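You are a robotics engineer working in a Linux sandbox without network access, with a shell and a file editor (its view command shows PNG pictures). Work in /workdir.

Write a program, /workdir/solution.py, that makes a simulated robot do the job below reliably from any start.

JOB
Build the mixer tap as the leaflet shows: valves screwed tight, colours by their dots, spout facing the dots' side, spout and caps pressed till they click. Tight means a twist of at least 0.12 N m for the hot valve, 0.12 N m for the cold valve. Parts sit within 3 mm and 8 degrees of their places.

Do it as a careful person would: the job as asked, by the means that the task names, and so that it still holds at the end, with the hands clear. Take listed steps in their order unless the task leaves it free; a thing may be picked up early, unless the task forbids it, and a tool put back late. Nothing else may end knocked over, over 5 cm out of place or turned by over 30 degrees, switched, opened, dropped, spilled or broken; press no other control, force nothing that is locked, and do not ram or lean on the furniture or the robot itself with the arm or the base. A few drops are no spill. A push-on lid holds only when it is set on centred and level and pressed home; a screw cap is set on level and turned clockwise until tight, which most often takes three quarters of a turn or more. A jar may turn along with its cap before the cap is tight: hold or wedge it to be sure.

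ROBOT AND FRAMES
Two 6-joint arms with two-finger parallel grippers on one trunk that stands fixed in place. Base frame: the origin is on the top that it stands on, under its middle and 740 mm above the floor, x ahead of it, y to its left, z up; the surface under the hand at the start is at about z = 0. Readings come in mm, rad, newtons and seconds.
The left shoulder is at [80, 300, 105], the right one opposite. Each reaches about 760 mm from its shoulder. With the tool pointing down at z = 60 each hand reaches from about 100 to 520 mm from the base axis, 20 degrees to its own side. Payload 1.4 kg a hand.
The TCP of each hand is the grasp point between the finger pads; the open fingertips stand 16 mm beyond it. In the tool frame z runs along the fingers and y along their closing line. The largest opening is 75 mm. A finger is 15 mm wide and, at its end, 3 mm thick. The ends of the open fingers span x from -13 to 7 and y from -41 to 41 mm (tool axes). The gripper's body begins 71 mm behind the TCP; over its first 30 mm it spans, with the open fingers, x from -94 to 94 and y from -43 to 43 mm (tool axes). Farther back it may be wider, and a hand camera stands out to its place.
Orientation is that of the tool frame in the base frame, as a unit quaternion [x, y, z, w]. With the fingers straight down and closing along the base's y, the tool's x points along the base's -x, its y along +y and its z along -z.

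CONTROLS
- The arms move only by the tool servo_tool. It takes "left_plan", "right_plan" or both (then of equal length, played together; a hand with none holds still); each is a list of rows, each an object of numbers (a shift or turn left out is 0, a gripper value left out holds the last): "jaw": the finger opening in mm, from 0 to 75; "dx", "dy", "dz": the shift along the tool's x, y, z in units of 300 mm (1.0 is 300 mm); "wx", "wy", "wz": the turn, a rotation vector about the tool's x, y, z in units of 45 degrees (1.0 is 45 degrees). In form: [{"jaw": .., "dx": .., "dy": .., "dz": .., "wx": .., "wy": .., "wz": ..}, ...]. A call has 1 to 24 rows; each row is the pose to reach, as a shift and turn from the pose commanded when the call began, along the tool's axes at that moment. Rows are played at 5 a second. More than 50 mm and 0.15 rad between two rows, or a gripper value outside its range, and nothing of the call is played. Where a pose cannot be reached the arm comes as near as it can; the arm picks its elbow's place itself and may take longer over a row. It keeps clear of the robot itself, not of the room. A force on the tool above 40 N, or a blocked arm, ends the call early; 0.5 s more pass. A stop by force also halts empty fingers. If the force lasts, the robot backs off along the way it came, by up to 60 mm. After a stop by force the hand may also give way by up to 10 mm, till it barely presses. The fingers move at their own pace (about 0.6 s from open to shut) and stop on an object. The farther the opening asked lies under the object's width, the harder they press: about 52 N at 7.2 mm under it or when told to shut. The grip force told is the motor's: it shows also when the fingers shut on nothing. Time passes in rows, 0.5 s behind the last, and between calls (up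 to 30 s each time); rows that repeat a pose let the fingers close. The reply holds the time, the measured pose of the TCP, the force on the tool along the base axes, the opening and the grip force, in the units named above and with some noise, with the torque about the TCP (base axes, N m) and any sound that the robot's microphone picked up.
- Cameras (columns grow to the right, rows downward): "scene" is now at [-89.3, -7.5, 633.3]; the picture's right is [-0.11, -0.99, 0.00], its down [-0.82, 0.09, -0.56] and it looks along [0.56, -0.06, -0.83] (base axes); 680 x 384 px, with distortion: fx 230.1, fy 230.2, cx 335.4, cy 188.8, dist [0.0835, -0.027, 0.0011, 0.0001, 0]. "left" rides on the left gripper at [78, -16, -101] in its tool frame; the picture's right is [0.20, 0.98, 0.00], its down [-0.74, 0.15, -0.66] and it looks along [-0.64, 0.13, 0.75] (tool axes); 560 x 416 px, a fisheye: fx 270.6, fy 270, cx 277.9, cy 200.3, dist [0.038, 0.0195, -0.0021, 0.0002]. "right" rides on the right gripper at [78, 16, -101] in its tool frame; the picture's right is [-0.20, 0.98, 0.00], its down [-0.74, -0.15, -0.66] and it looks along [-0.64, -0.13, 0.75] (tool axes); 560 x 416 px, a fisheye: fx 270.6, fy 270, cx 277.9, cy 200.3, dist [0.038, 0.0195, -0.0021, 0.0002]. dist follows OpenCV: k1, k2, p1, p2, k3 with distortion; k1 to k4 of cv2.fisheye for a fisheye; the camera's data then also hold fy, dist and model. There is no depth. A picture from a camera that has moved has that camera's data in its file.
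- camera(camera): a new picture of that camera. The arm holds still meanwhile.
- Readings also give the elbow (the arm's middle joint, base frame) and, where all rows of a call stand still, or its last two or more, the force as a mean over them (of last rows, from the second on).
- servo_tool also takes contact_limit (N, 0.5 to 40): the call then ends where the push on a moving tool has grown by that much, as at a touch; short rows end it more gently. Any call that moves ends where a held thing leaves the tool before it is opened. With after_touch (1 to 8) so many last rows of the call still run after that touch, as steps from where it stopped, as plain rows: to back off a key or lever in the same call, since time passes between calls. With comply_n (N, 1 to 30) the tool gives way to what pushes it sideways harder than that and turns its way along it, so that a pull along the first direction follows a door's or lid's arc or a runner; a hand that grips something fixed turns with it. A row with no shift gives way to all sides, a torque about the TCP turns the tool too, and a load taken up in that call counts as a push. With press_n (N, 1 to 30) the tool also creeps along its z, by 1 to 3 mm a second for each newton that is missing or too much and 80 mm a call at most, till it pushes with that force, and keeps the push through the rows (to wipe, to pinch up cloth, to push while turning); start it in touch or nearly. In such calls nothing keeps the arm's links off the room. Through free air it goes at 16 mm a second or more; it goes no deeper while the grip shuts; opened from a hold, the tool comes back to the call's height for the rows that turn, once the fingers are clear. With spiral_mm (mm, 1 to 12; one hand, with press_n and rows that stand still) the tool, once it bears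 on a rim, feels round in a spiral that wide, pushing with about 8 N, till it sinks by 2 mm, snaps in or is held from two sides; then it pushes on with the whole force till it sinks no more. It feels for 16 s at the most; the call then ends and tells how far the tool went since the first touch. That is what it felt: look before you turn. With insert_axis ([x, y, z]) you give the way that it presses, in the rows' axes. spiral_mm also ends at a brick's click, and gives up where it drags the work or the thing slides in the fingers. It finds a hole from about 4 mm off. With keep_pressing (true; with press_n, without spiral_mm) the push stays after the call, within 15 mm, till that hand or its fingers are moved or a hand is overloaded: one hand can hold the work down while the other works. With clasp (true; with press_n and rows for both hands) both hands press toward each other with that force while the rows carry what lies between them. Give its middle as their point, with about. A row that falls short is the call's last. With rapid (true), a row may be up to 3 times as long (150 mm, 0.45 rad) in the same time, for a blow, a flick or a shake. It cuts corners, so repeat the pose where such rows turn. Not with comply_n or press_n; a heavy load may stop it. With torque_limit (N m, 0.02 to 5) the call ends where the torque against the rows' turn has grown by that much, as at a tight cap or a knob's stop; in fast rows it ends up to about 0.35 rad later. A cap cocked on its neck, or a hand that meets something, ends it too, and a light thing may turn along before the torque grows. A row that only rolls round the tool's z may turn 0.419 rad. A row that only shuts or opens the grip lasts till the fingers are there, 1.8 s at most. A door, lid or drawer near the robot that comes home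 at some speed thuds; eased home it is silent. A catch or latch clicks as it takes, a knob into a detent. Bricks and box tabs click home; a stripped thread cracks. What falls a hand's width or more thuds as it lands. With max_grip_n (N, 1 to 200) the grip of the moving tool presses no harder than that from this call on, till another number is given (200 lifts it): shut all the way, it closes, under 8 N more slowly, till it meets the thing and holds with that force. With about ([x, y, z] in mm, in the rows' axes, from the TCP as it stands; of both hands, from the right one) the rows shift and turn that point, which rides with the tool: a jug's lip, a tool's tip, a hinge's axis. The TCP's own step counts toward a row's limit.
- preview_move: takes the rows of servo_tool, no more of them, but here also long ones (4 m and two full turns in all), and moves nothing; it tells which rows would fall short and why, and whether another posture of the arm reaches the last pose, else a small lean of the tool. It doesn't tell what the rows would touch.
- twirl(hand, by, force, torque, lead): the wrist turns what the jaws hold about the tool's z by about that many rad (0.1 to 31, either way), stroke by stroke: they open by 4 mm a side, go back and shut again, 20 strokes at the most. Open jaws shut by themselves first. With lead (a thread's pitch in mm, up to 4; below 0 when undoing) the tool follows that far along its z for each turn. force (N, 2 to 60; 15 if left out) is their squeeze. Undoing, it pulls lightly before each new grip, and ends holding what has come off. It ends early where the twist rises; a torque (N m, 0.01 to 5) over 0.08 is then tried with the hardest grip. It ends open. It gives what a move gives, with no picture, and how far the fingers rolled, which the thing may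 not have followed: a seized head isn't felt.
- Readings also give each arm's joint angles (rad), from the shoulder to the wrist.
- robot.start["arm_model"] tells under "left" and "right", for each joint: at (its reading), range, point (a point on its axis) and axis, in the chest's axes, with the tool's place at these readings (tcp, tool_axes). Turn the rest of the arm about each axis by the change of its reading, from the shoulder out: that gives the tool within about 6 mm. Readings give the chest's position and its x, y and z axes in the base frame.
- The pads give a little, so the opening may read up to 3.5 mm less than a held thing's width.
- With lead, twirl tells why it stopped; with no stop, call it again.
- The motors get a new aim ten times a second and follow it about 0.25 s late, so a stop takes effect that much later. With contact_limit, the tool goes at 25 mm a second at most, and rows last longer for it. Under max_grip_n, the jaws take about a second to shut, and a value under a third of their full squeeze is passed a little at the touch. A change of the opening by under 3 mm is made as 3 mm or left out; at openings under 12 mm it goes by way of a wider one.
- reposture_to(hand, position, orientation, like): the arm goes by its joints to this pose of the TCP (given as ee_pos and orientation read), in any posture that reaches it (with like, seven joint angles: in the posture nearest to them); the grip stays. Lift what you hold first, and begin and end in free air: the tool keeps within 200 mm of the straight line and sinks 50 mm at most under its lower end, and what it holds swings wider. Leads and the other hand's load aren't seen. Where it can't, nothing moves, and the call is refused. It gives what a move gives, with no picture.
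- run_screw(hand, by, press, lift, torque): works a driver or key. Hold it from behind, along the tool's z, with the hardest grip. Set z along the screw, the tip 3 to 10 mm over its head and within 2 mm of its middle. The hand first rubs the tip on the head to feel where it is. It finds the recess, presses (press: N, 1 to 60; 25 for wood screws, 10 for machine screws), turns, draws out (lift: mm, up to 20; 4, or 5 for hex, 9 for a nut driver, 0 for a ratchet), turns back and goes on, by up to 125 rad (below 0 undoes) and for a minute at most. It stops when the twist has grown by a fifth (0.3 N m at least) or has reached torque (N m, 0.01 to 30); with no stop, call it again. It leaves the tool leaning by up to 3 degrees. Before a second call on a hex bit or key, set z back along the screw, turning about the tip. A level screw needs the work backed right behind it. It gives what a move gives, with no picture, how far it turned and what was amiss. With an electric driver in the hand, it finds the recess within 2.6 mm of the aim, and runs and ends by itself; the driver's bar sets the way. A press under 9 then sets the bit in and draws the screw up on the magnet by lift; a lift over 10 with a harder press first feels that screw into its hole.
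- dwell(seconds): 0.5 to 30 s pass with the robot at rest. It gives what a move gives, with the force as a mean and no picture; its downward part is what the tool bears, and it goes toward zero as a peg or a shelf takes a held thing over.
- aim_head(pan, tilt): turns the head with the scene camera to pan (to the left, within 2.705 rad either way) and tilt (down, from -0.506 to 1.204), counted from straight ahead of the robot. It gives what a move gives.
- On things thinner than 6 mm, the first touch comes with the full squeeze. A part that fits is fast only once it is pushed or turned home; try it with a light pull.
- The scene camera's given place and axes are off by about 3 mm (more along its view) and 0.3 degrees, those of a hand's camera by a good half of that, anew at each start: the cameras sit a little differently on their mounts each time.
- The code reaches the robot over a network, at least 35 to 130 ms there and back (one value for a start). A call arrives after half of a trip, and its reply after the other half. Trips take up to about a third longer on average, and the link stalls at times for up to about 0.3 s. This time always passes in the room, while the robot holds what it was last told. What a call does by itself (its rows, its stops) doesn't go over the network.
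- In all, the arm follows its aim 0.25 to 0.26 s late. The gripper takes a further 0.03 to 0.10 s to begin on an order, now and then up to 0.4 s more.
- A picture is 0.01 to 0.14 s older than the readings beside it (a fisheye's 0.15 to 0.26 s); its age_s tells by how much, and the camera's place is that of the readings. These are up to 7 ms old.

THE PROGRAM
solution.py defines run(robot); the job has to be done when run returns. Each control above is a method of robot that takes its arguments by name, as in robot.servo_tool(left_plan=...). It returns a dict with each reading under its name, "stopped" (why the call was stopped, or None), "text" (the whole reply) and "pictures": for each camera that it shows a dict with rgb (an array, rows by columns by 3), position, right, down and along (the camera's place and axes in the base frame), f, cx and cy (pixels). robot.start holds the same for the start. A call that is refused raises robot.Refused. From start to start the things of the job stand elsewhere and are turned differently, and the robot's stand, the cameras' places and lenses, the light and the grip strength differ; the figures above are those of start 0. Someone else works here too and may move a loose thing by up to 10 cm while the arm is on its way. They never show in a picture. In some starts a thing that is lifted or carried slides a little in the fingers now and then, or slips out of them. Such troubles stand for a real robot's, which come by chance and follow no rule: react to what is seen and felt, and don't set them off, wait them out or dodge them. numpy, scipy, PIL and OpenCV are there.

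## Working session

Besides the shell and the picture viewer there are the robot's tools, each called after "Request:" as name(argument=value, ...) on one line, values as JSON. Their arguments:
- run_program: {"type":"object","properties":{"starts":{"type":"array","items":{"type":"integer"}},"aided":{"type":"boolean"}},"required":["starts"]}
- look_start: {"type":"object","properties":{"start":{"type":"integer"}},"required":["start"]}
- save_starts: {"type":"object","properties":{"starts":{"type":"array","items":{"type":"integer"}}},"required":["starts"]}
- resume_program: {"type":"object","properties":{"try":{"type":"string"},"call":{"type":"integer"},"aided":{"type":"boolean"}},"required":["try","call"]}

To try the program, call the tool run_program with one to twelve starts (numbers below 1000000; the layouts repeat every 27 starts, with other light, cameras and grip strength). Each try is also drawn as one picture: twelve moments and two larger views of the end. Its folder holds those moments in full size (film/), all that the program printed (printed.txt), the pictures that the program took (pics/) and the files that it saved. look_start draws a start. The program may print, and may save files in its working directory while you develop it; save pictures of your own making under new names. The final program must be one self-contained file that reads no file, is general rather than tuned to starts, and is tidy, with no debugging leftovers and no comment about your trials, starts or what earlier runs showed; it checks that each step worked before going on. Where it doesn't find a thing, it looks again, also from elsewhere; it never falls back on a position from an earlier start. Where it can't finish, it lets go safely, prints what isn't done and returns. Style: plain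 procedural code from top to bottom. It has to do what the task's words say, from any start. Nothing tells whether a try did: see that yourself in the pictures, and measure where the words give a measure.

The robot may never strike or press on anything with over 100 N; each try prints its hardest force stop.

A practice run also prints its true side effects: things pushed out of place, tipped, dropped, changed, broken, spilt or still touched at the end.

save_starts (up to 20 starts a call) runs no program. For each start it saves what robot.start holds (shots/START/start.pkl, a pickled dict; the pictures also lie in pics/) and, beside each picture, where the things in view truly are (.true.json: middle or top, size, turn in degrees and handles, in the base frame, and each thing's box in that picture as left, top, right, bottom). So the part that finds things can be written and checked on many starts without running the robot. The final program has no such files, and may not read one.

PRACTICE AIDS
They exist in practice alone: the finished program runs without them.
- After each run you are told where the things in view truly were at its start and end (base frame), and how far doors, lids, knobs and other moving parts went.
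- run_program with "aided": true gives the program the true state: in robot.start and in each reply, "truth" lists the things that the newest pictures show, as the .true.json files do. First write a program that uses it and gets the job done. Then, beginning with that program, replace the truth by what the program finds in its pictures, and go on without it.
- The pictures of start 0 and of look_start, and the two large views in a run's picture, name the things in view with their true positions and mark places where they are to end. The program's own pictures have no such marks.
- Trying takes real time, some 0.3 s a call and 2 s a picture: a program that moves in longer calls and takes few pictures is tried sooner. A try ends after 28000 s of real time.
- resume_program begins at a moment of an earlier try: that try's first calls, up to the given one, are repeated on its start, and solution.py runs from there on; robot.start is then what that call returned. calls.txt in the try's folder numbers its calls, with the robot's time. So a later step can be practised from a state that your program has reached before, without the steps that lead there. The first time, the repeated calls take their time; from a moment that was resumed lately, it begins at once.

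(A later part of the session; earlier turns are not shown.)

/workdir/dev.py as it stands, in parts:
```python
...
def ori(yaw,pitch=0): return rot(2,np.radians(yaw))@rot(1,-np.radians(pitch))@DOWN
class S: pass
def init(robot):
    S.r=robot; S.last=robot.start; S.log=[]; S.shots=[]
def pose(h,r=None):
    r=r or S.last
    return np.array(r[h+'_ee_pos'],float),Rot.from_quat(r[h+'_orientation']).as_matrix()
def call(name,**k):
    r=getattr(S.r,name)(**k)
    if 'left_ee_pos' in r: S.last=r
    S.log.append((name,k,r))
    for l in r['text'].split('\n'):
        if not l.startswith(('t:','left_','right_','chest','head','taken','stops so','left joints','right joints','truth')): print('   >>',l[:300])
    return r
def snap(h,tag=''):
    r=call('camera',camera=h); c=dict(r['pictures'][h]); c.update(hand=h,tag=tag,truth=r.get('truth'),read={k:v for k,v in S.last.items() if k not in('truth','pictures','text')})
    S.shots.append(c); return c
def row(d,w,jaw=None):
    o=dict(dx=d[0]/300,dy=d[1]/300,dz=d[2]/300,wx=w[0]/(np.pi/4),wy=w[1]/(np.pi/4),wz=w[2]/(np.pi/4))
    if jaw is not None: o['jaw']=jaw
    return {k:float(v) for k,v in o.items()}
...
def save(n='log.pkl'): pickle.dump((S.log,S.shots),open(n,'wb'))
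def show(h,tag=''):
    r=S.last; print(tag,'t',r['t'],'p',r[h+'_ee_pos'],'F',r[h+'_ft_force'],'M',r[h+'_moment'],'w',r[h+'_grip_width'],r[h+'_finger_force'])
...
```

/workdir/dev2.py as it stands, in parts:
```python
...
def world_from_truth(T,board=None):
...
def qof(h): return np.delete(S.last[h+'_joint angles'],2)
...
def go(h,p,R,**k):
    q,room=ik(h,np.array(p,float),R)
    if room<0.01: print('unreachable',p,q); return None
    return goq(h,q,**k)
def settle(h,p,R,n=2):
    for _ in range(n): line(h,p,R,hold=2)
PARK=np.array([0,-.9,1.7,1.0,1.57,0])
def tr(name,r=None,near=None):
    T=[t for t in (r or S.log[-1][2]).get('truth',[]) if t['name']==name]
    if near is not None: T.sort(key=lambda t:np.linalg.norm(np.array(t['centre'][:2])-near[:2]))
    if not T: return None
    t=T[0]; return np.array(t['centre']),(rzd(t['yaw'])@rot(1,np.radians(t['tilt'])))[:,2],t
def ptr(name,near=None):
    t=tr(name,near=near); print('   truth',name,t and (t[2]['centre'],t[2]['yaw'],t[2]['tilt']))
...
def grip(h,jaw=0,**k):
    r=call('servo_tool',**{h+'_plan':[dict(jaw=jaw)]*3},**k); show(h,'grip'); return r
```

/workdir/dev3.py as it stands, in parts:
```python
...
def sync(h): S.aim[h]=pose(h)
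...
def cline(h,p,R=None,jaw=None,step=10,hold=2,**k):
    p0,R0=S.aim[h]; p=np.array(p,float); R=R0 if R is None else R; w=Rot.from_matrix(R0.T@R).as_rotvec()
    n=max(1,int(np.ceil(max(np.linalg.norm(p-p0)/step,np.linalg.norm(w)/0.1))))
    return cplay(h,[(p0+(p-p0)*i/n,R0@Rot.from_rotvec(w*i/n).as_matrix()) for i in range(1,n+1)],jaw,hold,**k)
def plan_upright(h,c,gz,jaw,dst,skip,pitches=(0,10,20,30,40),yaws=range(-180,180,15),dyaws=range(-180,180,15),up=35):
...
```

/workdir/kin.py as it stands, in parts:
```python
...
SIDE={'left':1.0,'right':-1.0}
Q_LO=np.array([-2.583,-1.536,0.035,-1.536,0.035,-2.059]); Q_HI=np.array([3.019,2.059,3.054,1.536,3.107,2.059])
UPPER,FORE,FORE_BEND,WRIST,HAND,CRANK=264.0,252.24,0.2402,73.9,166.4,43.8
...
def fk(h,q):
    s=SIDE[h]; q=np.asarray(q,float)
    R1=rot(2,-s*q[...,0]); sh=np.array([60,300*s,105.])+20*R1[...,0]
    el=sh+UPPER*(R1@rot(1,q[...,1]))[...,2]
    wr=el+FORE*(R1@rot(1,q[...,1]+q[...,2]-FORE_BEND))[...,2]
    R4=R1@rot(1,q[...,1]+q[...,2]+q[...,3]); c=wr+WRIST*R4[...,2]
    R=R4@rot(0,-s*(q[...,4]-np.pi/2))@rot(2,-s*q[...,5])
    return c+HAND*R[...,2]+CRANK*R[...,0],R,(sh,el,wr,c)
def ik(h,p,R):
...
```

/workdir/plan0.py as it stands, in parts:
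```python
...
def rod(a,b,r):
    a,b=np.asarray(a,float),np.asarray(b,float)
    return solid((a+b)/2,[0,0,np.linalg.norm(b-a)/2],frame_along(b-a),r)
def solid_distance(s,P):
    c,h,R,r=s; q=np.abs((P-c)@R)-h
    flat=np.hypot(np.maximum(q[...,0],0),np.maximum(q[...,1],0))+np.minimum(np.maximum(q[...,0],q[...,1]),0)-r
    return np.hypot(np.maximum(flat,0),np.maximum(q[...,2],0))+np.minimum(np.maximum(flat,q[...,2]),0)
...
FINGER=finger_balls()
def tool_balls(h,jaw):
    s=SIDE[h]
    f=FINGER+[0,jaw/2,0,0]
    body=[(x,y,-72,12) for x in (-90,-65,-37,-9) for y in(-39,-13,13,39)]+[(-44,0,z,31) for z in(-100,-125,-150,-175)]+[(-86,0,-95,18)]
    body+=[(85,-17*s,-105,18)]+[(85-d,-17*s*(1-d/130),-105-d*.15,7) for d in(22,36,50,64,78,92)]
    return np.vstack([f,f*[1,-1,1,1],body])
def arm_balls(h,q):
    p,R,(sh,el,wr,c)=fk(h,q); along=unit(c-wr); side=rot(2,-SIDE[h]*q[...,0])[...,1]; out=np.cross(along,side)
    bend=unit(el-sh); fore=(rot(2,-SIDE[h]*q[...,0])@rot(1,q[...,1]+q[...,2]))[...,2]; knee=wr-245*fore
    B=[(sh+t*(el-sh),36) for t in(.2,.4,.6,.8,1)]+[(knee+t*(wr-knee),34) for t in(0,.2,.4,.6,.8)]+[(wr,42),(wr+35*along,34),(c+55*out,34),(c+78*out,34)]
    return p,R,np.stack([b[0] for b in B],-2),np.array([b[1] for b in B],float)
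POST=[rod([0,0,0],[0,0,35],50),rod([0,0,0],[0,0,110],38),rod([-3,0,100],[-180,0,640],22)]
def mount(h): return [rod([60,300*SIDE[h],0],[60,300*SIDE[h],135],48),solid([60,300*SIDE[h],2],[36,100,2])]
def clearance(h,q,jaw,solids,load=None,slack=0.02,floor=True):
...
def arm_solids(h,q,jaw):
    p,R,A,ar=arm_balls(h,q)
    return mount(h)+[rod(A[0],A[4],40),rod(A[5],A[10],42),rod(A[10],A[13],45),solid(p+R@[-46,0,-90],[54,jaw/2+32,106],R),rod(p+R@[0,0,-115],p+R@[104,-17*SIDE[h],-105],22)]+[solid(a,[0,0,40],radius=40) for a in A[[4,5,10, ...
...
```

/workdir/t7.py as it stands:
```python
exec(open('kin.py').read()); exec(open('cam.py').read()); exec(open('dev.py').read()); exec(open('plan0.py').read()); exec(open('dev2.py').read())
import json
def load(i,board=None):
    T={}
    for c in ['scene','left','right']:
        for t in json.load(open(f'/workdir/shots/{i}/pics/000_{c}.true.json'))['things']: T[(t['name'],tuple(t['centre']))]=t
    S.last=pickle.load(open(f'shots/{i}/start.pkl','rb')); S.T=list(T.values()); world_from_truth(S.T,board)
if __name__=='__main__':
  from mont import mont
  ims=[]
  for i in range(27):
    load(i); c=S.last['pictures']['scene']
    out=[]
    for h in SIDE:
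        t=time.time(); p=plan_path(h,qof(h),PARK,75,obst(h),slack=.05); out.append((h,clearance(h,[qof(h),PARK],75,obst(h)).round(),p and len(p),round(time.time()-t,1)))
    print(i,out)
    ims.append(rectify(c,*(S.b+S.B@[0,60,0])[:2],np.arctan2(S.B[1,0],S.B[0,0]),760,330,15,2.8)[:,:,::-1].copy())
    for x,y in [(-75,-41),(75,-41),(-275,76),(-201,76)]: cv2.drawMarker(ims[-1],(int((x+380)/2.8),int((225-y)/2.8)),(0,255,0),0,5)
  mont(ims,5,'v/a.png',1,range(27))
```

View /workdir/v/a.png

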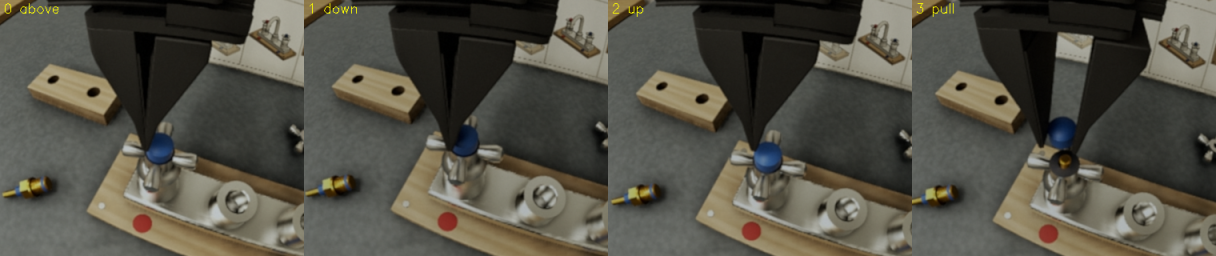

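```bash
cd /workdir && sed -i 's/^Q_LO=np.array(\[-2.583,-1.536,0.035,-1.536,0.035,-2.059\]); Q_HI=np.array(\[3.019,2.059,3.054,1.536,3.107,2.059\])/Q_LO=np.array([-2.583,-1.536,0.035,-1.536,0.035,-2.059])+.052; Q_HI=np.array([3.019,2.059,3.054,1.536,3.107,2.059])-.052/' kin.py && grep Q_LO= kin.py
cat > e5.py <<'E'
def run(robot):
    init(robot); h='left'; N='index cap'
    S.last=call('dwell',seconds=.5)
    T=pickle.load(open('/workdir/T22.pkl','rb')); world_from_truth(T)
    S.W['hot valve']=[rod([378,166,60],[378,166,112],8)]
    c=np.array([69,-149,6.]); key='index cap5'; jaw=45; up=10
    dst=np.array([378,166,105]); (p,R),(P,R1)=plan_upright(h,c,8,jaw,dst,[key,'hot valve'],up=up,pitches=(20,30))
    go(h,p+[0,0,45],R,jaw=jaw); settle(h,p+[0,0,30],R,1); snap(h,'pre'); t=tr(N,near=c); ptr(N,c)
    sync(h); cline(h,p+[0,0,4]); show(h,'down'); grip(h,0,max_grip_n=50); snap(h,'grip'); cline(h,p+[0,0,40]); snap(h,'held'); ptr(N,c); show(h)
    del S.W[key]
    go(h,P+[0,0,up+12],R1,load=np.array([[0,0,5,22]])); settle(h,P+[0,0,up+8],R1); snap(h,'above'); ptr(N,dst); show(h)
    t=tr(N,near=dst); P=P+(dst-t[0])*[1,1,0]; settle(h,P+[0,0,up+4],R1); sync(h); snap(h,'above2'); ptr(N,dst)
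    print('CALL',len(S.log))
    for z in range(12,-40,-2):
        r=cline(h,P+[0,0,z]); show(h,z); ptr(N,dst)
        if r['stopped'] or 'click' in r['text']: break
    snap(h,'down'); print(r['text'][:1500])
    save()
E
cat kin.py cam.py dev.py plan0.py dev2.py dev3.py e5.py > solution.py
```

```text
Q_LO=np.array([-2.583,-1.536,0.035,-1.536,0.035,-2.059])+.052; Q_HI=np.array([3.019,2.059,3.054,1.536,3.107,2.059])-.052
```

Request:
resume_program(try="012_start22", call=169, aided=true)

```text
start 22: the program ran to its end; ended at 318 s after 45 calls; force stops 0; side effects: none; picture: runs/014_start22/film.png
truly, at the start (base frame, mm): valve cover middle [639.0, 321.0, 13.0], turned 62.0 degrees; cross handle middle [468.0, 494.0, 9.0], turned -2.0 degrees; valve cover middle [160.0, -34.0, 13.0], turned 105.0 degrees; cross handle middle [354.0, -54.0, 9.0], turned -161.0 degrees; hot valve middle [315.0, 275.0, 11.0], turned 111.0 degrees; index cap middle [69.0, -149.0, 6.0], turned 7.0 degrees; cold valve middle [431.0, 318.0, 11.0], turned 84.0 degrees; index cap middle [611.0, 450.0, 6.0], turned -106.0 degrees; spout middle [260.0, -104.0, 88.0], turned -135.0 degrees; tap leaflet middle [593.0, -114.0, 133.0], turned -131.0 degrees
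truly, at the end (base frame, mm): valve cover middle [378.0, 166.0, 75.0], turned -17.0 degrees; cross handle middle [379.0, 166.0, 97.0], turned -34.0 degrees; valve cover middle [160.0, -34.0, 13.0], turned 105.0 degrees; cross handle middle [354.0, -54.0, 9.0], turned -161.0 degrees; hot valve middle [378.0, 166.0, 77.0], turned 109.0 degrees; index cap middle [69.0, -149.0, 6.0], turned 7.0 degrees; cold valve middle [431.0, 318.0, 11.0], turned 84.0 degrees; index cap middle [611.0, 450.0, 6.0], turned -106.0 degrees; spout middle [260.0, -104.0, 88.0], turned -135.0 degrees; tap leaflet middle [593.0, -114.0, 133.0], turned -131.0 degrees
, 1.3] M [0.02, -0.01, -0.01] w 0.0 24.1
   truth index cap ([611.0, 450.0, 6.0], -106.0, 0)
-18 t 306.6 p [505.6, 311.7, 103.1] F [4.7, 0.7, 1.5] M [-0.01, 0.06, -0.02] w 0.0 24.3
   truth index cap ([611.0, 450.0, 6.0], -106.0, 0)
-20 t 307.7 p [505.3, 311.7, 101.5] F [-1.4, 0.0, -0.6] M [0.0, 0.04, 0.0] w 0.0 23.9
   truth index cap ([611.0, 450.0, 6.0], -106.0, 0)
-22 t 308.9 p [504.8, 311.3, 98.8] F [3.4, -0.6, 0.9] M [-0.02, 0.04, -0.01] w 0.0 23.5
   truth index cap ([611.0, 450.0, 6.0], -106.0, 0)
-24 t 310.1 p [504.4, 311.1, 96.6] F [4.4, 0.2, 1.2] M [-0.02, -0.02, -0.02] w 0.0 23.9
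   truth index cap ([611.0, 450.0, 6.0], -106.0, 0)
-26 t 311.2 p [504.1, 311.2, 94.7] F [3.5, -0.1, 0.4] M [-0.02, 0.0, -0.02] w 0.0 23.8
   truth index cap ([611.0, 450.0, 6.0], -106.0, 0)
-28 t 312.4 p [504.6, 311.1, 92.9] F [-1.8, -0.5, -0.7] M [-0.01, -0.02, 0.03] w 0.0 23.6
   truth index cap ([611.0, 450.0, 6.0], -106.0, 0)
-30 t 313.6 p [504.6, 311.3, 91.1] F [2.4, 0.3, 1.0] M [-0.04, -0.01, -0.05] w 0.0 23.9
   truth index cap ([611.0, 450.0, 6.0], -106.0, 0)
-32 t 314.8 p [504.1, 311.2, 88.3] F [4.1, 0.4, 1.9] M [-0.02, 0.01, -0.03] w 0.0 24.2
   truth index cap ([611.0, 450.0, 6.0], -106.0, 0)
-34 t 315.9 p [504.4, 310.8, 87.2] F [-1.7, -0.3, 0.1] M [-0.02, -0.01, -0.01] w 0.0 24.3
   truth index cap ([611.0, 450.0, 6.0], -106.0, 0)
-36 t 317.1 p [504.1, 310.6, 85.5] F [2.9, 0.5, 0.6] M [0.0, 0.0, 0.0] w 0.0 24.0
   truth index cap ([611.0, 450.0, 6.0], -106.0, 0)
-38 t 318.2 p [503.8, 310.5, 82.6] F [4.0, 1.5, 0.1] M [0.01, -0.01, -0.03] w 0.0 24.4
   truth index cap ([611.0, 450.0, 6.0], -106.0, 0)
t: 318.2
left_ee_pos: [503.8, 310.5, 82.6]
left_orientation: [0.599, 0.782, -0.1, 0.144]
left_ft_force: [4.0, 1.5, 0.1]
left_mean force: [4.84, 0.77, 1.13]
left_moment: [0.01, -0.01, -0.03]
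left_grip_width: 0.0
left_finger_force: 24.4
left_joint angles: [-0.058, 0.646, 0.0, 1.121, 1.285, 1.232, -1.349]
left_elbow: [238.0, 309.9, 315.9]
right_ee_pos: [230.7, -298.7, 388.9]
right_orientation: [0.0, 0.784, 0.002, 0.62]
right_ft_force: [-0.6, -0.8, -0.1]
right_mean force: [0.44, 0.04, -0.09]
right_moment: [0.0, -0.04, 0.01]
right_grip_width: 74.9
right_finger_force: 0.1
right_joint angles: [0.023, -0.888, 0.0, 1.677, 1.012, 1.587, 0.007]
right_elbow: [-125.0, -303.9, 272.2]
left joints allow a turn about the tool's z of: [0.698, -3.491]
chest position: [-0.1, -0.0, 105.0]
chest axes: [[1.0, 0.0, 0.0], [0.0, 1.0, 0.0], [0.0, 0.0, 1.0]]
head pan, tilt: [0.274, 1.035]
```

```bash
cd /workdir && cut -c1-150 runs/014_start22/printed.txt | head -70 | sed 's/truth index cap//' | paste - - | cut -c1-230
```

```text
plan 18.333333333333332 20 (9.5, -150) (9.5, -75)	    ([69.0, -149.0, 6.0], 7.0, 0)
   >> left hand out of reach, approached as far as the arm can: row 3 (row 3: the arm would meet the robot's body; short by 10.0 mm and 0.0 rad)	down t 273.1 p [75.0, -146.0, 33.0] F [0.3, 0.0, 1.2] M [0.03, -0.03, 0.02] w 45.1 0.
grip t 275.3 p [74.5, -145.3, 31.7] F [-0.1, 0.3, -0.6] M [0.01, 0.0, -0.01] w 0.0 23.8	    ([69.0, -149.0, 6.0], 7.0, 0)
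 t 277.2 p [74.3, -146.4, 65.2] F [0.8, -2.2, 0.5] M [-0.03, 0.0, 0.02] w 0.0 24.5	    ([69.0, -149.0, 6.0], 7.0, 0)
 t 284.2 p [375.7, 172.6, 141.3] F [1.3, -1.3, 0.9] M [-0.01, 0.01, -0.02] w 0.0 24.8	   >> left hand out of reach, approached as far as the arm can: row 6 (row 6: joint 4 at its end (1 is at the shoulder); short by 33.0 mm and 0.
   >> left hand out of reach, approached as far as the arm can: row 1 (row 1: joint 4 at its end (1 is at the shoulder); short by 28.0 mm and 0.017 ra	    ([611.0, 450.0, 6.0], -106.0, 0)
CALL 17	   >> left hand out of reach, approached as far as the arm can: row 2 (row 2: joint 4 at its end (1 is at the shoulder); short by 12.0 mm and 0.0 rad)
   >> left hand out of reach, approached as far as the arm can: row 2 (row 2: joint 4 at its end (1 is at the shoulder); short by 11.0 mm and 0.0 rad)	12 t 288.9 p [527.7, 313.5, 135.4] F [0.2, -0.1, -1.8] M [0.03, -0.51, 0.01] w 
    ([611.0, 450.0, 6.0], -106.0, 0)	10 t 290.1 p [525.2, 313.0, 131.8] F [2.9, -0.3, -0.3] M [0.02, -0.45, -0.01] w 0.0 24.3
    ([611.0, 450.0, 6.0], -106.0, 0)	8 t 291.2 p [521.0, 312.8, 129.7] F [1.9, -0.2, 0.5] M [0.03, -0.33, -0.02] w 0.0 24.0
    ([611.0, 450.0, 6.0], -106.0, 0)	6 t 292.4 p [517.7, 312.1, 127.5] F [4.0, 0.0, 0.0] M [0.05, -0.27, -0.01] w 0.0 24.1
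    ([611.0, 450.0, 6.0], -106.0, 0)	4 t 293.7 p [515.5, 312.5, 125.3] F [3.7, 0.4, 0.1] M [-0.01, -0.17, 0.04] w 0.0 24.1
    ([611.0, 450.0, 6.0], -106.0, 0)	2 t 294.8 p [513.6, 312.5, 123.7] F [4.4, -0.3, -0.4] M [-0.02, -0.18, 0.0] w 0.0 23.8
    ([611.0, 450.0, 6.0], -106.0, 0)	0 t 296.0 p [509.6, 311.9, 121.4] F [4.2, 0.5, 0.5] M [0.02, -0.06, -0.03] w 0.0 24.0
    ([611.0, 450.0, 6.0], -106.0, 0)	-2 t 297.2 p [507.4, 312.0, 119.8] F [4.3, -0.2, 1.4] M [-0.02, -0.03, 0.0] w 0.0 24.0
    ([611.0, 450.0, 6.0], -106.0, 0)	-4 t 298.3 p [506.5, 311.6, 118.0] F [4.4, 0.7, 1.9] M [-0.03, 0.01, 0.0] w 0.0 23.8
    ([611.0, 450.0, 6.0], -106.0, 0)	-6 t 299.5 p [506.3, 311.6, 115.8] F [4.4, 0.4, 1.4] M [0.02, 0.04, -0.01] w 0.0 24.2
    ([611.0, 450.0, 6.0], -106.0, 0)	-8 t 300.7 p [506.1, 311.3, 114.0] F [3.0, 0.2, 1.6] M [-0.01, -0.01, -0.01] w 0.0 24.3
    ([611.0, 450.0, 6.0], -106.0, 0)	-10 t 301.9 p [505.9, 311.0, 111.0] F [4.6, 1.0, 0.5] M [-0.01, 0.0, -0.01] w 0.0 23.7
    ([611.0, 450.0, 6.0], -106.0, 0)	-12 t 303.0 p [505.5, 311.2, 109.3] F [3.5, 1.3, 1.2] M [0.01, 0.02, -0.03] w 0.0 24.6
    ([611.0, 450.0, 6.0], -106.0, 0)	-14 t 304.2 p [506.1, 311.3, 107.6] F [3.2, 0.7, 0.9] M [0.0, 0.0, 0.0] w 0.0 24.2
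    ([611.0, 450.0, 6.0], -106.0, 0)	-16 t 305.4 p [504.8, 312.0, 105.1] F [4.3, 0.2, 1.3] M [0.02, -0.01, -0.01] w 0.0 24.1
    ([611.0, 450.0, 6.0], -106.0, 0)	-18 t 306.6 p [505.6, 311.7, 103.1] F [4.7, 0.7, 1.5] M [-0.01, 0.06, -0.02] w 0.0 24.3
    ([611.0, 450.0, 6.0], -106.0, 0)	-20 t 307.7 p [505.3, 311.7, 101.5] F [-1.4, 0.0, -0.6] M [0.0, 0.04, 0.0] w 0.0 23.9
    ([611.0, 450.0, 6.0], -106.0, 0)	-22 t 308.9 p [504.8, 311.3, 98.8] F [3.4, -0.6, 0.9] M [-0.02, 0.04, -0.01] w 0.0 23.5
    ([611.0, 450.0, 6.0], -106.0, 0)	-24 t 310.1 p [504.4, 311.1, 96.6] F [4.4, 0.2, 1.2] M [-0.02, -0.02, -0.02] w 0.0 23.9
    ([611.0, 450.0, 6.0], -106.0, 0)	-26 t 311.2 p [504.1, 311.2, 94.7] F [3.5, -0.1, 0.4] M [-0.02, 0.0, -0.02] w 0.0 23.8
    ([611.0, 450.0, 6.0], -106.0, 0)	-28 t 312.4 p [504.6, 311.1, 92.9] F [-1.8, -0.5, -0.7] M [-0.01, -0.02, 0.03] w 0.0 23.6
    ([611.0, 450.0, 6.0], -106.0, 0)	-30 t 313.6 p [504.6, 311.3, 91.1] F [2.4, 0.3, 1.0] M [-0.04, -0.01, -0.05] w 0.0 23.9
    ([611.0, 450.0, 6.0], -106.0, 0)	-32 t 314.8 p [504.1, 311.2, 88.3] F [4.1, 0.4, 1.9] M [-0.02, 0.01, -0.03] w 0.0 24.2
    ([611.0, 450.0, 6.0], -106.0, 0)	-34 t 315.9 p [504.4, 310.8, 87.2] F [-1.7, -0.3, 0.1] M [-0.02, -0.01, -0.01] w 0.0 24.3
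    ([611.0, 450.0, 6.0], -106.0, 0)	-36 t 317.1 p [504.1, 310.6, 85.5] F [2.9, 0.5, 0.6] M [0.0, 0.0, 0.0] w 0.0 24.0
    ([611.0, 450.0, 6.0], -106.0, 0)	-38 t 318.2 p [503.8, 310.5, 82.6] F [4.0, 1.5, 0.1] M [0.01, -0.01, -0.03] w 0.0 24.4
    ([611.0, 450.0, 6.0], -106.0, 0)	t: 318.2
left_ee_pos: [503.8, 310.5, 82.6]	left_orientation: [0.599, 0.782, -0.1, 0.144]
```

```bash
cd /workdir
sed -i "s/init(robot); h='left'; N='index cap'/init(robot); h='right'; N='index cap'/; s/^    c=np.array(\[69,-149,6.\]);/    goq('left',PARK); c=np.array([69,-149,6.]);/; s/pitches=(20,30))/pitches=(20,25,30,35))/; s/; print(r\['text'\]\[:1500\])//" e5.py
cat > /tmp/chk.py <<'E'
exec(open('t7.py').read().split("if __name__")[0]); exec(open('dev3.py').read())
load(22); S.last['left_joint angles']=np.insert(PARK,2,0)
print(plan_upright('right',np.array([69,-149,6.]),8,45,np.array([378,166,105]),[k for k in S.W if 'cap' in k],up=10,pitches=(0,10,20,25,30,35)))
E
python3 /tmp/chk.py; cat kin.py cam.py dev.py plan0.py dev2.py dev3.py e5.py > solution.py
```

```text
plan 17.833333333333332 35 (9.5, 30) (9.5, 30)
((array([  59.74, -154.35,   18.05]), array([[-0.71, -0.5 ,  0.5 ],
       [-0.41,  0.87,  0.29],
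       [-0.57,  0.  , -0.82]])), (array([368.74, 160.65, 123.05]), array([[-0.71, -0.5 ,  0.5 ],
       [-0.41,  0.87,  0.29],
       [-0.57,  0.  , -0.82]])))
```

Request:
resume_program(try="012_start22", call=169, aided=true)

```text
start 22: the program ran to its end; ended at 320 s after 44 calls; force stops 0; side effects: none; picture: runs/015_start22/film.png
truly, at the start (base frame, mm): valve cover middle [639.0, 321.0, 13.0], turned 62.0 degrees; cross handle middle [468.0, 494.0, 9.0], turned -2.0 degrees; valve cover middle [160.0, -34.0, 13.0], turned 105.0 degrees; cross handle middle [354.0, -54.0, 9.0], turned -161.0 degrees; hot valve middle [315.0, 275.0, 11.0], turned 111.0 degrees; index cap middle [69.0, -149.0, 6.0], turned 7.0 degrees; cold valve middle [431.0, 318.0, 11.0], turned 84.0 degrees; index cap middle [611.0, 450.0, 6.0], turned -106.0 degrees; spout middle [260.0, -104.0, 88.0], turned -135.0 degrees; tap leaflet middle [593.0, -114.0, 133.0], turned -131.0 degrees
truly, at the end (base frame, mm): valve cover middle [378.0, 166.0, 75.0], turned -17.0 degrees; cross handle middle [379.0, 166.0, 97.0], turned -34.0 degrees; valve cover middle [160.0, -34.0, 13.0], turned 105.0 degrees; cross handle middle [354.0, -54.0, 9.0], turned -161.0 degrees; hot valve middle [378.0, 166.0, 77.0], turned 109.0 degrees; index cap middle [69.0, -149.0, 6.0], turned 7.0 degrees; cold valve middle [431.0, 318.0, 11.0], turned 84.0 degrees; index cap middle [611.0, 450.0, 6.0], turned -106.0 degrees; spout middle [260.0, -104.0, 88.0], turned -135.0 degrees; tap leaflet middle [593.0, -114.0, 133.0], turned -131.0 degrees
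135.0, -122.8, 119.0] F [0.9, 0.8, 0.7] M [-0.02, -0.01, 0.03] w 0.0 29.2
   truth index cap ([611.0, 450.0, 6.0], -106.0, 0)
-6 t 300.7 p [135.5, -123.1, 117.7] F [-0.6, 0.9, 0.6] M [-0.01, -0.02, 0.0] w 0.0 28.7
   truth index cap ([611.0, 450.0, 6.0], -106.0, 0)
-8 t 301.9 p [134.9, -123.3, 114.8] F [-0.2, 0.4, 0.7] M [-0.02, 0.0, 0.03] w 0.0 28.7
   truth index cap ([611.0, 450.0, 6.0], -106.0, 0)
-10 t 303.0 p [134.7, -123.8, 112.7] F [0.1, 0.3, 1.3] M [-0.01, 0.03, 0.01] w 0.0 28.8
   truth index cap ([611.0, 450.0, 6.0], -106.0, 0)
-12 t 304.2 p [134.7, -123.1, 111.0] F [0.2, 0.8, 1.1] M [-0.06, 0.01, -0.01] w 0.0 28.9
   truth index cap ([611.0, 450.0, 6.0], -106.0, 0)
-14 t 305.4 p [134.5, -123.8, 109.0] F [-0.7, 1.6, 1.6] M [-0.04, 0.06, 0.0] w 0.0 28.7
   truth index cap ([611.0, 450.0, 6.0], -106.0, 0)
-16 t 306.6 p [134.5, -123.8, 106.5] F [0.2, 0.9, 1.4] M [0.02, 0.01, -0.04] w 0.0 29.1
   truth index cap ([611.0, 450.0, 6.0], -106.0, 0)
-18 t 307.7 p [134.6, -123.0, 104.9] F [-0.6, -0.3, 1.5] M [-0.02, 0.02, 0.01] w 0.0 28.3
   truth index cap ([611.0, 450.0, 6.0], -106.0, 0)
-20 t 308.9 p [134.4, -123.4, 102.7] F [-0.2, 0.3, 0.7] M [-0.03, -0.03, 0.0] w 0.0 29.0
   truth index cap ([611.0, 450.0, 6.0], -106.0, 0)
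-22 t 310.1 p [134.8, -123.1, 100.6] F [0.3, 0.0, 1.0] M [0.0, -0.01, 0.01] w 0.0 28.6
   truth index cap ([611.0, 450.0, 6.0], -106.0, 0)
-24 t 311.2 p [134.7, -123.8, 98.4] F [-0.7, 1.0, 1.2] M [-0.01, 0.02, -0.01] w 0.0 28.4
   truth index cap ([611.0, 450.0, 6.0], -106.0, 0)
-26 t 312.4 p [134.3, -124.0, 96.8] F [0.0, 1.6, 0.2] M [-0.06, 0.02, 0.02] w 0.0 28.8
   truth index cap ([611.0, 450.0, 6.0], -106.0, 0)
-28 t 313.6 p [133.8, -123.6, 94.5] F [0.1, 1.0, 0.4] M [-0.02, 0.0, 0.01] w 0.0 28.5
   truth index cap ([611.0, 450.0, 6.0], -106.0, 0)
-30 t 314.8 p [133.8, -123.3, 93.1] F [0.0, -0.2, 0.5] M [0.0, 0.01, 0.03] w 0.0 28.5
   truth index cap ([611.0, 450.0, 6.0], -106.0, 0)
-32 t 315.9 p [134.5, -123.8, 90.9] F [-0.1, 0.8, 1.1] M [0.0, -0.01, 0.04] w 0.0 28.7
   truth index cap ([611.0, 450.0, 6.0], -106.0, 0)
-34 t 317.1 p [134.4, -124.1, 89.0] F [-0.2, 1.0, 0.5] M [0.01, -0.02, 0.0] w 0.0 28.5
   truth index cap ([611.0, 450.0, 6.0], -106.0, 0)
-36 t 318.3 p [134.0, -124.2, 86.8] F [-0.7, 0.6, 0.0] M [0.02, 0.0, 0.03] w 0.0 28.6
   truth index cap ([611.0, 450.0, 6.0], -106.0, 0)
-38 t 319.4 p [133.9, -125.0, 85.1] F [-0.4, 1.0, 0.9] M [-0.03, 0.05, 0.02] w 0.0 28.3
   truth index cap ([611.0, 450.0, 6.0], -106.0, 0)
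```

```bash
cd /workdir && cut -c1-150 runs/015_start22/printed.txt | head -30 | sed 's/truth index cap//' | paste - - | cut -c1-200
```

```text
plan 17.833333333333332 35 (9.5, 30) (9.5, 30)	   >> right hand out of reach, approached as far as the arm can: row 17 (row 17: the arm would meet the robot's body; short by 3.0 mm and 0.017 rad)
   >> right hand out of reach, approached as far as the arm can: row 1 (row 1: the arm would meet the robot's body; short by 3.0 mm and 0.0 rad)	    ([69.0, -149.0, 6.0], 7.0, 0)
   >> right hand out of reach, approached as far as the arm can: row 1 (row 1: the arm would meet the robot's body; short by 11.0 mm and 0.0 rad)	down t 272.3 p [60.8, -154.6, 51.4] F [0.7, -0.5, 1.0]
grip t 274.5 p [60.7, -154.4, 51.6] F [-0.7, 1.3, 0.3] M [0.02, 0.0, -0.01] w 0.0 28.6	    ([69.0, -149.0, 6.0], 7.0, 0)
 t 276.3 p [59.8, -154.7, 86.2] F [2.5, -0.1, -1.1] M [0.0, 0.03, 0.05] w 0.0 28.8	    ([611.0, 450.0, 6.0], -106.0, 0)
 t 284.3 p [368.3, 159.6, 138.1] F [1.7, 2.8, 0.1] M [-0.04, 0.04, 0.03] w 0.0 28.7	    ([611.0, 450.0, 6.0], -106.0, 0)
CALL 17	12 t 290.0 p [136.0, -123.6, 135.4] F [0.2, 1.9, 0.6] M [-0.02, 0.01, 0.0] w 0.0 28.8
    ([611.0, 450.0, 6.0], -106.0, 0)	10 t 291.1 p [135.2, -123.4, 132.7] F [0.4, -0.1, 1.2] M [-0.02, -0.03, -0.01] w 0.0 28.2
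    ([611.0, 450.0, 6.0], -106.0, 0)	8 t 292.3 p [136.2, -123.6, 131.1] F [-1.2, 0.9, 1.9] M [-0.03, -0.03, -0.01] w 0.0 28.7
    ([611.0, 450.0, 6.0], -106.0, 0)	6 t 293.6 p [135.9, -124.0, 128.8] F [-1.2, 2.0, 1.1] M [0.01, -0.01, 0.02] w 0.0 28.3
    ([611.0, 450.0, 6.0], -106.0, 0)	4 t 294.8 p [135.4, -124.0, 126.4] F [0.1, 0.6, 1.7] M [-0.02, 0.0, 0.03] w 0.0 28.3
    ([611.0, 450.0, 6.0], -106.0, 0)	2 t 296.0 p [135.0, -123.6, 124.4] F [-0.7, -0.4, 1.1] M [-0.03, -0.01, -0.02] w 0.0 28.5
    ([611.0, 450.0, 6.0], -106.0, 0)	0 t 297.2 p [134.9, -122.9, 123.0] F [0.3, -0.7, 1.3] M [-0.06, 0.0, 0.03] w 0.0 28.4
    ([611.0, 450.0, 6.0], -106.0, 0)	-2 t 298.3 p [135.1, -122.4, 121.0] F [0.3, 1.7, 0.9] M [-0.01, 0.01, 0.01] w 0.0 28.6
    ([611.0, 450.0, 6.0], -106.0, 0)	-4 t 299.5 p [135.0, -122.8, 119.0] F [0.9, 0.8, 0.7] M [-0.02, -0.01, 0.03] w 0.0 29.2
```

```bash
cd /workdir && cat > e6.py <<'E'
def prev(h,poses,jaw=None):
    p0,R0=pose(h)
    rows=[row(R0.T@(p-p0),Rot.from_matrix(R0.T@R).as_rotvec(),jaw) for p,R in poses]
    return S.r.preview_move(**{h+'_plan':rows})
def run(robot):
    init(robot); h='right'
    S.last=call('dwell',seconds=.5)
    for poses in ([(np.array([60,-154,z]),ori(30,35)) for z in (120,90,60,50,40,30,20)],[(np.array([60,-154,20]),ori(30,35))],[(np.array([x,-20,30]),ori(60,0)) for x in range(260,20,-20)],[(np.array([300,-300,z]),ori(0,0)) for z in range(60,-60,-20)]):
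        t=time.time(); r=prev(h,poses); print(time.time()-t,{k:v for k,v in r.items() if k not in('text','truth')}); print(r['text'])
E
cat kin.py cam.py dev.py plan0.py dev2.py dev3.py e6.py > solution.py
```

```text
(no output)
```

Request:
resume_program(try="015_start22", call=171, aided=true)

```text
start 22: the program ran to its end; ended at 268 s after 5 calls; force stops 0; side effects: none; picture: runs/016_start22/film.png
truly, at the start (base frame, mm): valve cover middle [639.0, 321.0, 13.0], turned 62.0 degrees; cross handle middle [468.0, 494.0, 9.0], turned -2.0 degrees; valve cover middle [160.0, -34.0, 13.0], turned 105.0 degrees; cross handle middle [354.0, -54.0, 9.0], turned -161.0 degrees; hot valve middle [315.0, 275.0, 11.0], turned 111.0 degrees; index cap middle [69.0, -149.0, 6.0], turned 7.0 degrees; cold valve middle [431.0, 318.0, 11.0], turned 84.0 degrees; index cap middle [611.0, 450.0, 6.0], turned -106.0 degrees; spout middle [260.0, -104.0, 88.0], turned -135.0 degrees; tap leaflet middle [593.0, -114.0, 133.0], turned -131.0 degrees
truly, at the end (base frame, mm): valve cover middle [378.0, 166.0, 75.0], turned -17.0 degrees; cross handle middle [379.0, 166.0, 97.0], turned -34.0 degrees; valve cover middle [160.0, -34.0, 13.0], turned 105.0 degrees; cross handle middle [354.0, -54.0, 9.0], turned -161.0 degrees; hot valve middle [378.0, 166.0, 77.0], turned 109.0 degrees; index cap middle [69.0, -149.0, 6.0], turned 7.0 degrees; cold valve middle [431.0, 318.0, 11.0], turned 84.0 degrees; index cap middle [611.0, 450.0, 6.0], turned -106.0 degrees; spout middle [260.0, -104.0, 88.0], turned -135.0 degrees
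0.12649846076965332 {'stopped': None, 'right hand would fall short': 'row 1, 2, 3, 4, 5, 6, 7 (row 1: joint 4 at its end (1 is at the shoulder); short by 297.0 mm and 0.75 rad; no clear posture reaches the last pose from here)', 'pictures': {}}
right hand would fall short: row 1, 2, 3, 4, 5, 6, 7 (row 1: joint 4 at its end (1 is at the shoulder); short by 297.0 mm and 0.75 rad; no clear posture reaches the last pose from here)
0.1232140064239502 {'stopped': None, 'right hand would fall short': 'row 1 (row 1: joint 4 at its end (1 is at the shoulder); short by 361.0 mm and 0.75 rad; no clear posture reaches the last pose from here)', 'pictures': {}}
right hand would fall short: row 1 (row 1: joint 4 at its end (1 is at the shoulder); short by 361.0 mm and 0.75 rad; no clear posture reaches the last pose from here)
0.15707659721374512 {'stopped': None, 'right hand would fall short': "row 10, 11, 12 (row 10: the arm would meet the robot's body; short by 19.0 mm and 0.0 rad; no clear posture reaches the last pose from here)", 'pictures': {}}
right hand would fall short: row 10, 11, 12 (row 10: the arm would meet the robot's body; short by 19.0 mm and 0.0 rad; no clear posture reaches the last pose from here)
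0.09177422523498535 {'stopped': None, 'every row is in reach': '', 'pictures': {}}
every row is in reach
```

```bash
cd /workdir && cat > e6.py <<'E'
import re
def prev(h,poses,jaw=None):
    p0,R0=pose(h)
    rows=[row(R0.T@(p-p0),Rot.from_matrix(R0.T@R).as_rotvec(),jaw) for p,R in poses]
    return S.r.preview_move(**{h+'_plan':rows})
def run(robot):
    init(robot); h='right'; rng=np.random.default_rng(1); out=[]
    S.last=call('dwell',seconds=.5)
    T=pickle.load(open('/workdir/T22.pkl','rb')); world_from_truth(T)
    go(h,[200,-260,110],ori(20,10),jaw=45); q0=qof(h); print(q0,qof('left'))
    while len(out)<900:
        kind=len(out)%3
        p=[rng.uniform([-120,-120,15],[120,60,250]),rng.uniform([-100,-450,15],[220,-150,250]),rng.uniform([-100,-100,15],[250,330,200])][kind]
        R=ori(rng.uniform(-180,180),rng.uniform(-35,50)); q,room=ik(h,p,R)
        if room<.05: continue
        Q=q0+np.linspace(0,1,25)[:,None]*(q-q0); cl=clearance(h,Q,45,POST+arm_solids('left',qof('left'),45),slack=0,floor=False)
        if cl.min()>45: continue
        k=max(1,np.argmax(cl<min(65,cl[0]-1))); t=np.r_[np.linspace(0,k/24,9)[1:],np.linspace(k/24,1,17)[1:]]
        Q=q0+t[:,None]*(q-q0); P,Rs,_=fk(h,Q)
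        try: r=prev(h,list(zip(P,Rs)))
        except S.r.Refused as e: print(e); continue
        out.append((Q,r['text']))
    pickle.dump((q0,qof('left'),out),open('guard.pkl','wb'))
E
cat kin.py cam.py dev.py plan0.py dev2.py dev3.py e6.py > solution.py
```

```text
(no output)
```

Request:
resume_program(try="015_start22", call=171, aided=true)

```text
start 22: the program ran to its end; ended at 332 s after 902 calls; force stops 0; side effects: none; picture: runs/017_start22/film.png
truly, at the start (base frame, mm): valve cover middle [639.0, 321.0, 13.0], turned 62.0 degrees; cross handle middle [468.0, 494.0, 9.0], turned -2.0 degrees; valve cover middle [160.0, -34.0, 13.0], turned 105.0 degrees; cross handle middle [354.0, -54.0, 9.0], turned -161.0 degrees; hot valve middle [315.0, 275.0, 11.0], turned 111.0 degrees; index cap middle [69.0, -149.0, 6.0], turned 7.0 degrees; cold valve middle [431.0, 318.0, 11.0], turned 84.0 degrees; index cap middle [611.0, 450.0, 6.0], turned -106.0 degrees; spout middle [260.0, -104.0, 88.0], turned -135.0 degrees; tap leaflet middle [593.0, -114.0, 133.0], turned -131.0 degrees
truly, at the end (base frame, mm): valve cover middle [378.0, 166.0, 75.0], turned -17.0 degrees; cross handle middle [379.0, 166.0, 97.0], turned -34.0 degrees; valve cover middle [160.0, -34.0, 13.0], turned 105.0 degrees; cross handle middle [354.0, -54.0, 9.0], turned -161.0 degrees; hot valve middle [378.0, 166.0, 77.0], turned 109.0 degrees; index cap middle [69.0, -149.0, 6.0], turned 7.0 degrees; cold valve middle [431.0, 318.0, 11.0], turned 84.0 degrees; index cap middle [611.0, 450.0, 6.0], turned -106.0 degrees; spout middle [260.0, -104.0, 88.0], turned -135.0 degrees; tap leaflet middle [593.0, -114.0, 133.0], turned -131.0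 degrees
[ 0.28 -0.49  2.24  1.22  1.56 -0.06] [ 0.03 -0.89  1.7   1.    1.59  0.01]
```

```bash
cd /workdir && cat > t8.py <<'E'
exec(open('t7.py').read().split("if __name__")[0])
import re,collections
q0,ql,out=pickle.load(open('runs/017_start22/guard.pkl','rb')); h='right'
why=collections.Counter(); Bd=[]; Free=[]
for Q,t in out:
    m=re.search(r'\(row (\d+): (.*?); short by ([\d.]+) mm and ([\d.]+) rad',t)
    if not m: why['ok']+=1; Free+=list(Q[6:]); continue
    why[m[2]]+=1; k=int(m[1])-1; Free+=list(Q[6:k])
    if 'body' in m[2] and k>0:
        P=fk(h,Q[k-1:k+1])[0]; f=np.clip(float(m[3])/np.linalg.norm(P[1]-P[0]),0,1); Bd.append((Q[k]+f*(Q[k-1]-Q[k]),Q[k-1],Q[k]))
print(why); Bd=np.array(Bd); Free=np.array(Free)
def parts(Q):
    p,R,A,ar=arm_balls(h,Q); tb=tool_balls(h,45); T=p[:,None]+tb[:,:3]@R.transpose(0,2,1); tr=tb[:,3]; k=2*len(FINGER)
    G={'fing':(T[:,:k],tr[:k]),'rail':(T[:,k:k+16],tr[k:k+16]),'motor':(T[:,k+16:k+21],tr[k+16:k+21]),'cam':(T[:,k+21:],tr[k+21:]),'wrist':(A[:,10:],ar[10:]),'fore':(A[:,5:10],ar[5:10]),'up':(A[:,:5],ar[:5])}
    D={}
    for g,(P,r) in G.items():
        for n,s in dict(foot=POST[0],joint=POST[1],pole=POST[2],mount=mount(h)[0],plate=mount(h)[1],omount=mount('left')[0]).items():
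            if n in('mount','plate') and g in('up',): continue
            D[g,n]=(solid_distance(s,P)-r).min(1)
        if g in('fing','rail','motor','cam'): D[g,'uparm']=(np.linalg.norm(P[:,:,None]-A[:,None,:5],axis=-1)-r[:,None]-ar[:5]).min((1,2))
    return D
if __name__=='__main__':
    D=parts(Bd[:,0]); K=list(D); M=np.array([D[k] for k in K]); F=parts(Free); a=M.argmin(0)
    for i,k in enumerate(K):
        v=M[i][a==i]
        if len(v): print(k,len(v),np.percentile(v,[0,10,50,90,100]).round(),'free min',F[k].min().round())
E
python3 t8.py
```

```text
Counter({"the arm would meet the robot's body": 478, 'ok': 408, 'the arm would meet the other arm': 9, 'joint 6 at its end (1 is at the shoulder)': 4, 'joint 4 at its end (1 is at the shoulder)': 1})
('fing', 'foot') 2 [7. 7. 8. 9. 9.] free min 4.0
('fing', 'joint') 125 [-20. -12.  -7.  -2.  39.] free min -17.0
('fing', 'pole') 68 [-12.  -9.  -5.  -0.   4.] free min -12.0
('fing', 'mount') 26 [ 8. 11. 20. 31. 68.] free min 8.0
('fing', 'plate') 5 [25. 28. 37. 38. 38.] free min 26.0
('fing', 'omount') 3 [-1.  2. 15. 18. 18.] free min -1.0
('rail', 'joint') 15 [-17. -14.  -9.   1.   4.] free min -17.0
('rail', 'pole') 25 [-10.  -8.  -5.  -0.   4.] free min -10.0
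('rail', 'mount') 14 [ 7. 13. 18. 20. 34.] free min 7.0
('rail', 'omount') 1 [44. 44. 44. 44. 44.] free min 5.0
('motor', 'joint') 1 [-9. -9. -9. -9. -9.] free min -7.0
('motor', 'pole') 2 [-9. -9. -9. -8. -8.] free min -8.0
('cam', 'joint') 10 [-19. -19.  -7.  -1.   1.] free min -19.0
('cam', 'pole') 46 [-12.  -9.  -5.  -0.   7.] free min -12.0
('cam', 'mount') 8 [-3.  2. 24. 39. 46.] free min -5.0
('cam', 'uparm') 88 [-2. -1.  1. 10. 30.] free min -6.0
('wrist', 'pole') 27 [-20. -12.  -6.  17.  28.] free min -20.0
('wrist', 'omount') 3 [15. 16. 23. 40. 45.] free min 14.0
('fore', 'pole') 9 [-8. -7. -3.  0.  9.] free min -8.0
```

```bash
cd /workdir && cat > t9.py <<'E'
exec(open('t8.py').read().split("if __name__")[0])
from scipy.optimize import least_squares
D=parts(Bd[:,0]); other=np.min([v for k,v in D.items() if k[1] in('foot','joint','pole')],0)
sel=(other>6)
def balls(Q):
    p,R,A,ar=arm_balls(h,Q); tb=tool_balls(h,45); T=p[:,None]+tb[:,:3]@R.transpose(0,2,1); return T,tb,A,ar
for q in Bd[sel,0]:
    T,tb,A,ar=balls(q[None]); d=parts(q[None]); k=sorted(d,key=lambda k:d[k][0])[:2]
    if d[k[0]][0]<8 : continue
    dm=solid_distance(mount(h)[0],T[0])-tb[:,3]; i=dm.argmin()
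    print(k[0],d[k[0]].round(),k[1],d[k[1]].round(),'ball',((T[0,i]-[60,-300,0])).round(),tb[i,3],'q',q[:3])
E
python3 t9.py | cut -c1-150 | awk 'NR%2==0' | head -50
```

```text
Traceback (most recent call last):
  File "/workdir/t9.py", line 1, in <module>
    exec(open('t8.py').read().split("if __name__")[0])
    ~~~~^^^^^^^^^^^^^^^^^^^^^^^^^^^^^^^^^^^^^^^^^^^^^^
  File "<string>", line 1
    exec(open('t7.py').read().split("
                                    ^
SyntaxError: unterminated string literal (detected at line 1)
```

```bash
cd /workdir && sed -i '1s/.*/exec(open("t8.py").read().rsplit("if __name__",1)[0])/' t9.py && python3 t9.py | cut -c1-150 | awk 'NR%2==0' | head -50
```

```text
('cam', 'uparm') [22.] ('fing', 'mount') [24.] ball [ 38.  77. 126.] 14.0 q [ 1.28 -0.6   2.43]
('cam', 'mount') [36.] ('rail', 'mount') [37.] ball [-57.  77. 159.] 18.0 q [ 1.15 -0.58  2.45]
('cam', 'mount') [16.] ('cam', 'uparm') [26.] ball [ 76.  -0. 155.] 18.0 q [-1.08 -0.54  2.47]
('fing', 'plate') [38.] ('rail', 'mount') [40.] ball [ 42.  91. 130.] 12.0 q [ 1.07 -0.5   2.45]
('fing', 'mount') [12.] ('rail', 'mount') [16.] ball [-39.  63. 132.] 14.0 q [ 2.2  -0.65  2.43]
('wrist', 'pole') [26.] ('fing', 'joint') [60.] ball [-28. 126. 146.] 14.0 q [ 2.04 -0.37  2.27]
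('wrist', 'omount') [23.] ('cam', 'omount') [62.] ball [ 85. 423.  90.] 12.0 q [1.49 0.8  1.15]
('fing', 'foot') [9.] ('rail', 'joint') [10.] ball [ 62. 135. 150.] 18.0 q [1.44 0.22 2.1 ]
('rail', 'mount') [18.] ('fing', 'mount') [25.] ball [ 36. -69. 124.] 12.0 q [-0.57 -0.67  2.57]
('fing', 'mount') [18.] ('rail', 'mount') [22.] ball [ 74.  30. 134.] 14.0 q [ 0.56 -0.66  2.42]
('rail', 'omount') [44.] ('fing', 'omount') [45.] ball [ 52. 425. 112.] 12.0 q [1.5  0.75 1.11]
('wrist', 'pole') [23.] ('rail', 'joint') [42.] ball [ -0. 115. 117.] 14.0 q [ 1.69 -0.27  2.34]
('wrist', 'pole') [9.] ('fing', 'pole') [46.] ball [-58. 147. 176.] 14.0 q [ 1.92 -0.35  2.08]
('fing', 'mount') [19.] ('rail', 'mount') [23.] ball [ 69. -43. 132.] 14.0 q [-0.48 -0.65  2.42]
('fing', 'mount') [15.] ('rail', 'mount') [18.] ball [ 77.   2. 131.] 14.0 q [-0.18 -0.65  2.43]
('rail', 'mount') [17.] ('fing', 'mount') [17.] ball [ 39.  62. 148.] 12.0 q [ 1.37 -0.72  2.47]
('rail', 'mount') [19.] ('fing', 'mount') [22.] ball [ 52.  60. 116.] 12.0 q [ 0.44 -0.61  2.58]
('fing', 'mount') [17.] ('rail', 'mount') [21.] ball [ 77. -14. 133.] 14.0 q [ 0.01 -0.63  2.42]
('rail', 'mount') [19.] ('fing', 'mount') [20.] ball [ 76. -20.  91.] 12.0 q [-0.83 -0.54  2.69]
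('rail', 'mount') [16.] ('fing', 'mount') [18.] ball [ 73.  13. 144.] 12.0 q [ 0.49 -0.66  2.47]
('cam', 'uparm') [14.] ('fing', 'mount') [26.] ball [ 69.  43. 103.] 7.0 q [ 0.65 -0.55  2.41]
('wrist', 'omount') [15.] ('fing', 'omount') [36.] ball [ 20. 418. 113.] 12.0 q [1.68 0.9  0.99]
('cam', 'mount') [26.] ('cam', 'uparm') [39.] ball [-67.  57. 153.] 18.0 q [ 1.41 -0.6   2.46]
('cam', 'uparm') [12.] ('cam', 'mount') [32.] ball [-31.  43. 184.] 18.0 q [ 0.86 -0.55  2.42]
('fing', 'mount') [23.] ('rail', 'mount') [32.] ball [ 68. -26.  69.] 1.5 q [-0.67 -0.39  2.36]
('fing', 'mount') [10.] ('rail', 'mount') [15.] ball [-27. -66. 137.] 14.0 q [-1.54 -0.68  2.44]
('fing', 'joint') [39.] ('fing', 'foot') [46.] ball [-57. 134. 129.] 12.0 q [ 2.35 -0.15  2.35]
('rail', 'mount') [12.] ('fing', 'mount') [16.] ball [ 71. -14. 129.] 12.0 q [-0.65 -0.63  2.54]
('cam', 'mount') [29.] ('fing', 'plate') [37.] ball [-83.  45.  99.] 18.0 q [ 1.83 -0.69  2.6 ]
('cam', 'mount') [46.] ('rail', 'mount') [62.] ball [  31. -108.  114.] 18.0 q [-1.93 -0.69  2.53]
('cam', 'uparm') [10.] ('wrist', 'pole') [12.] ball [-31.  71. 171.] 18.0 q [ 1.63 -0.08  2.3 ]
('rail', 'mount') [18.] ('fing', 'mount') [18.] ball [ 74.  14. 148.] 12.0 q [ 0.37 -0.7   2.46]
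('wrist', 'pole') [10.] ('fing', 'joint') [31.] ball [-72. 155. 158.] 14.0 q [ 2.13 -0.24  2.12]
('fing', 'mount') [28.] ('rail', 'mount') [31.] ball [  1. -90. 131.] 14.0 q [-1.36 -0.49  2.38]
('fing', 'mount') [35.] ('rail', 'mount') [35.] ball [ 71.  65. 111.] 14.0 q [ 0.64 -0.51  2.46]
('fing', 'mount') [53.] ('wrist', 'pole') [54.] ball [-81.  71. 165.] 14.0 q [ 2.12 -0.51  2.25]
('fing', 'mount') [19.] ('rail', 'mount') [24.] ball [-14. -80. 120.] 14.0 q [-2.05 -0.27  2.41]
('fing', 'omount') [18.] ('rail', 'omount') [32.] ball [-36. 409. 109.] 18.0 q [1.53 0.58 1.33]
```

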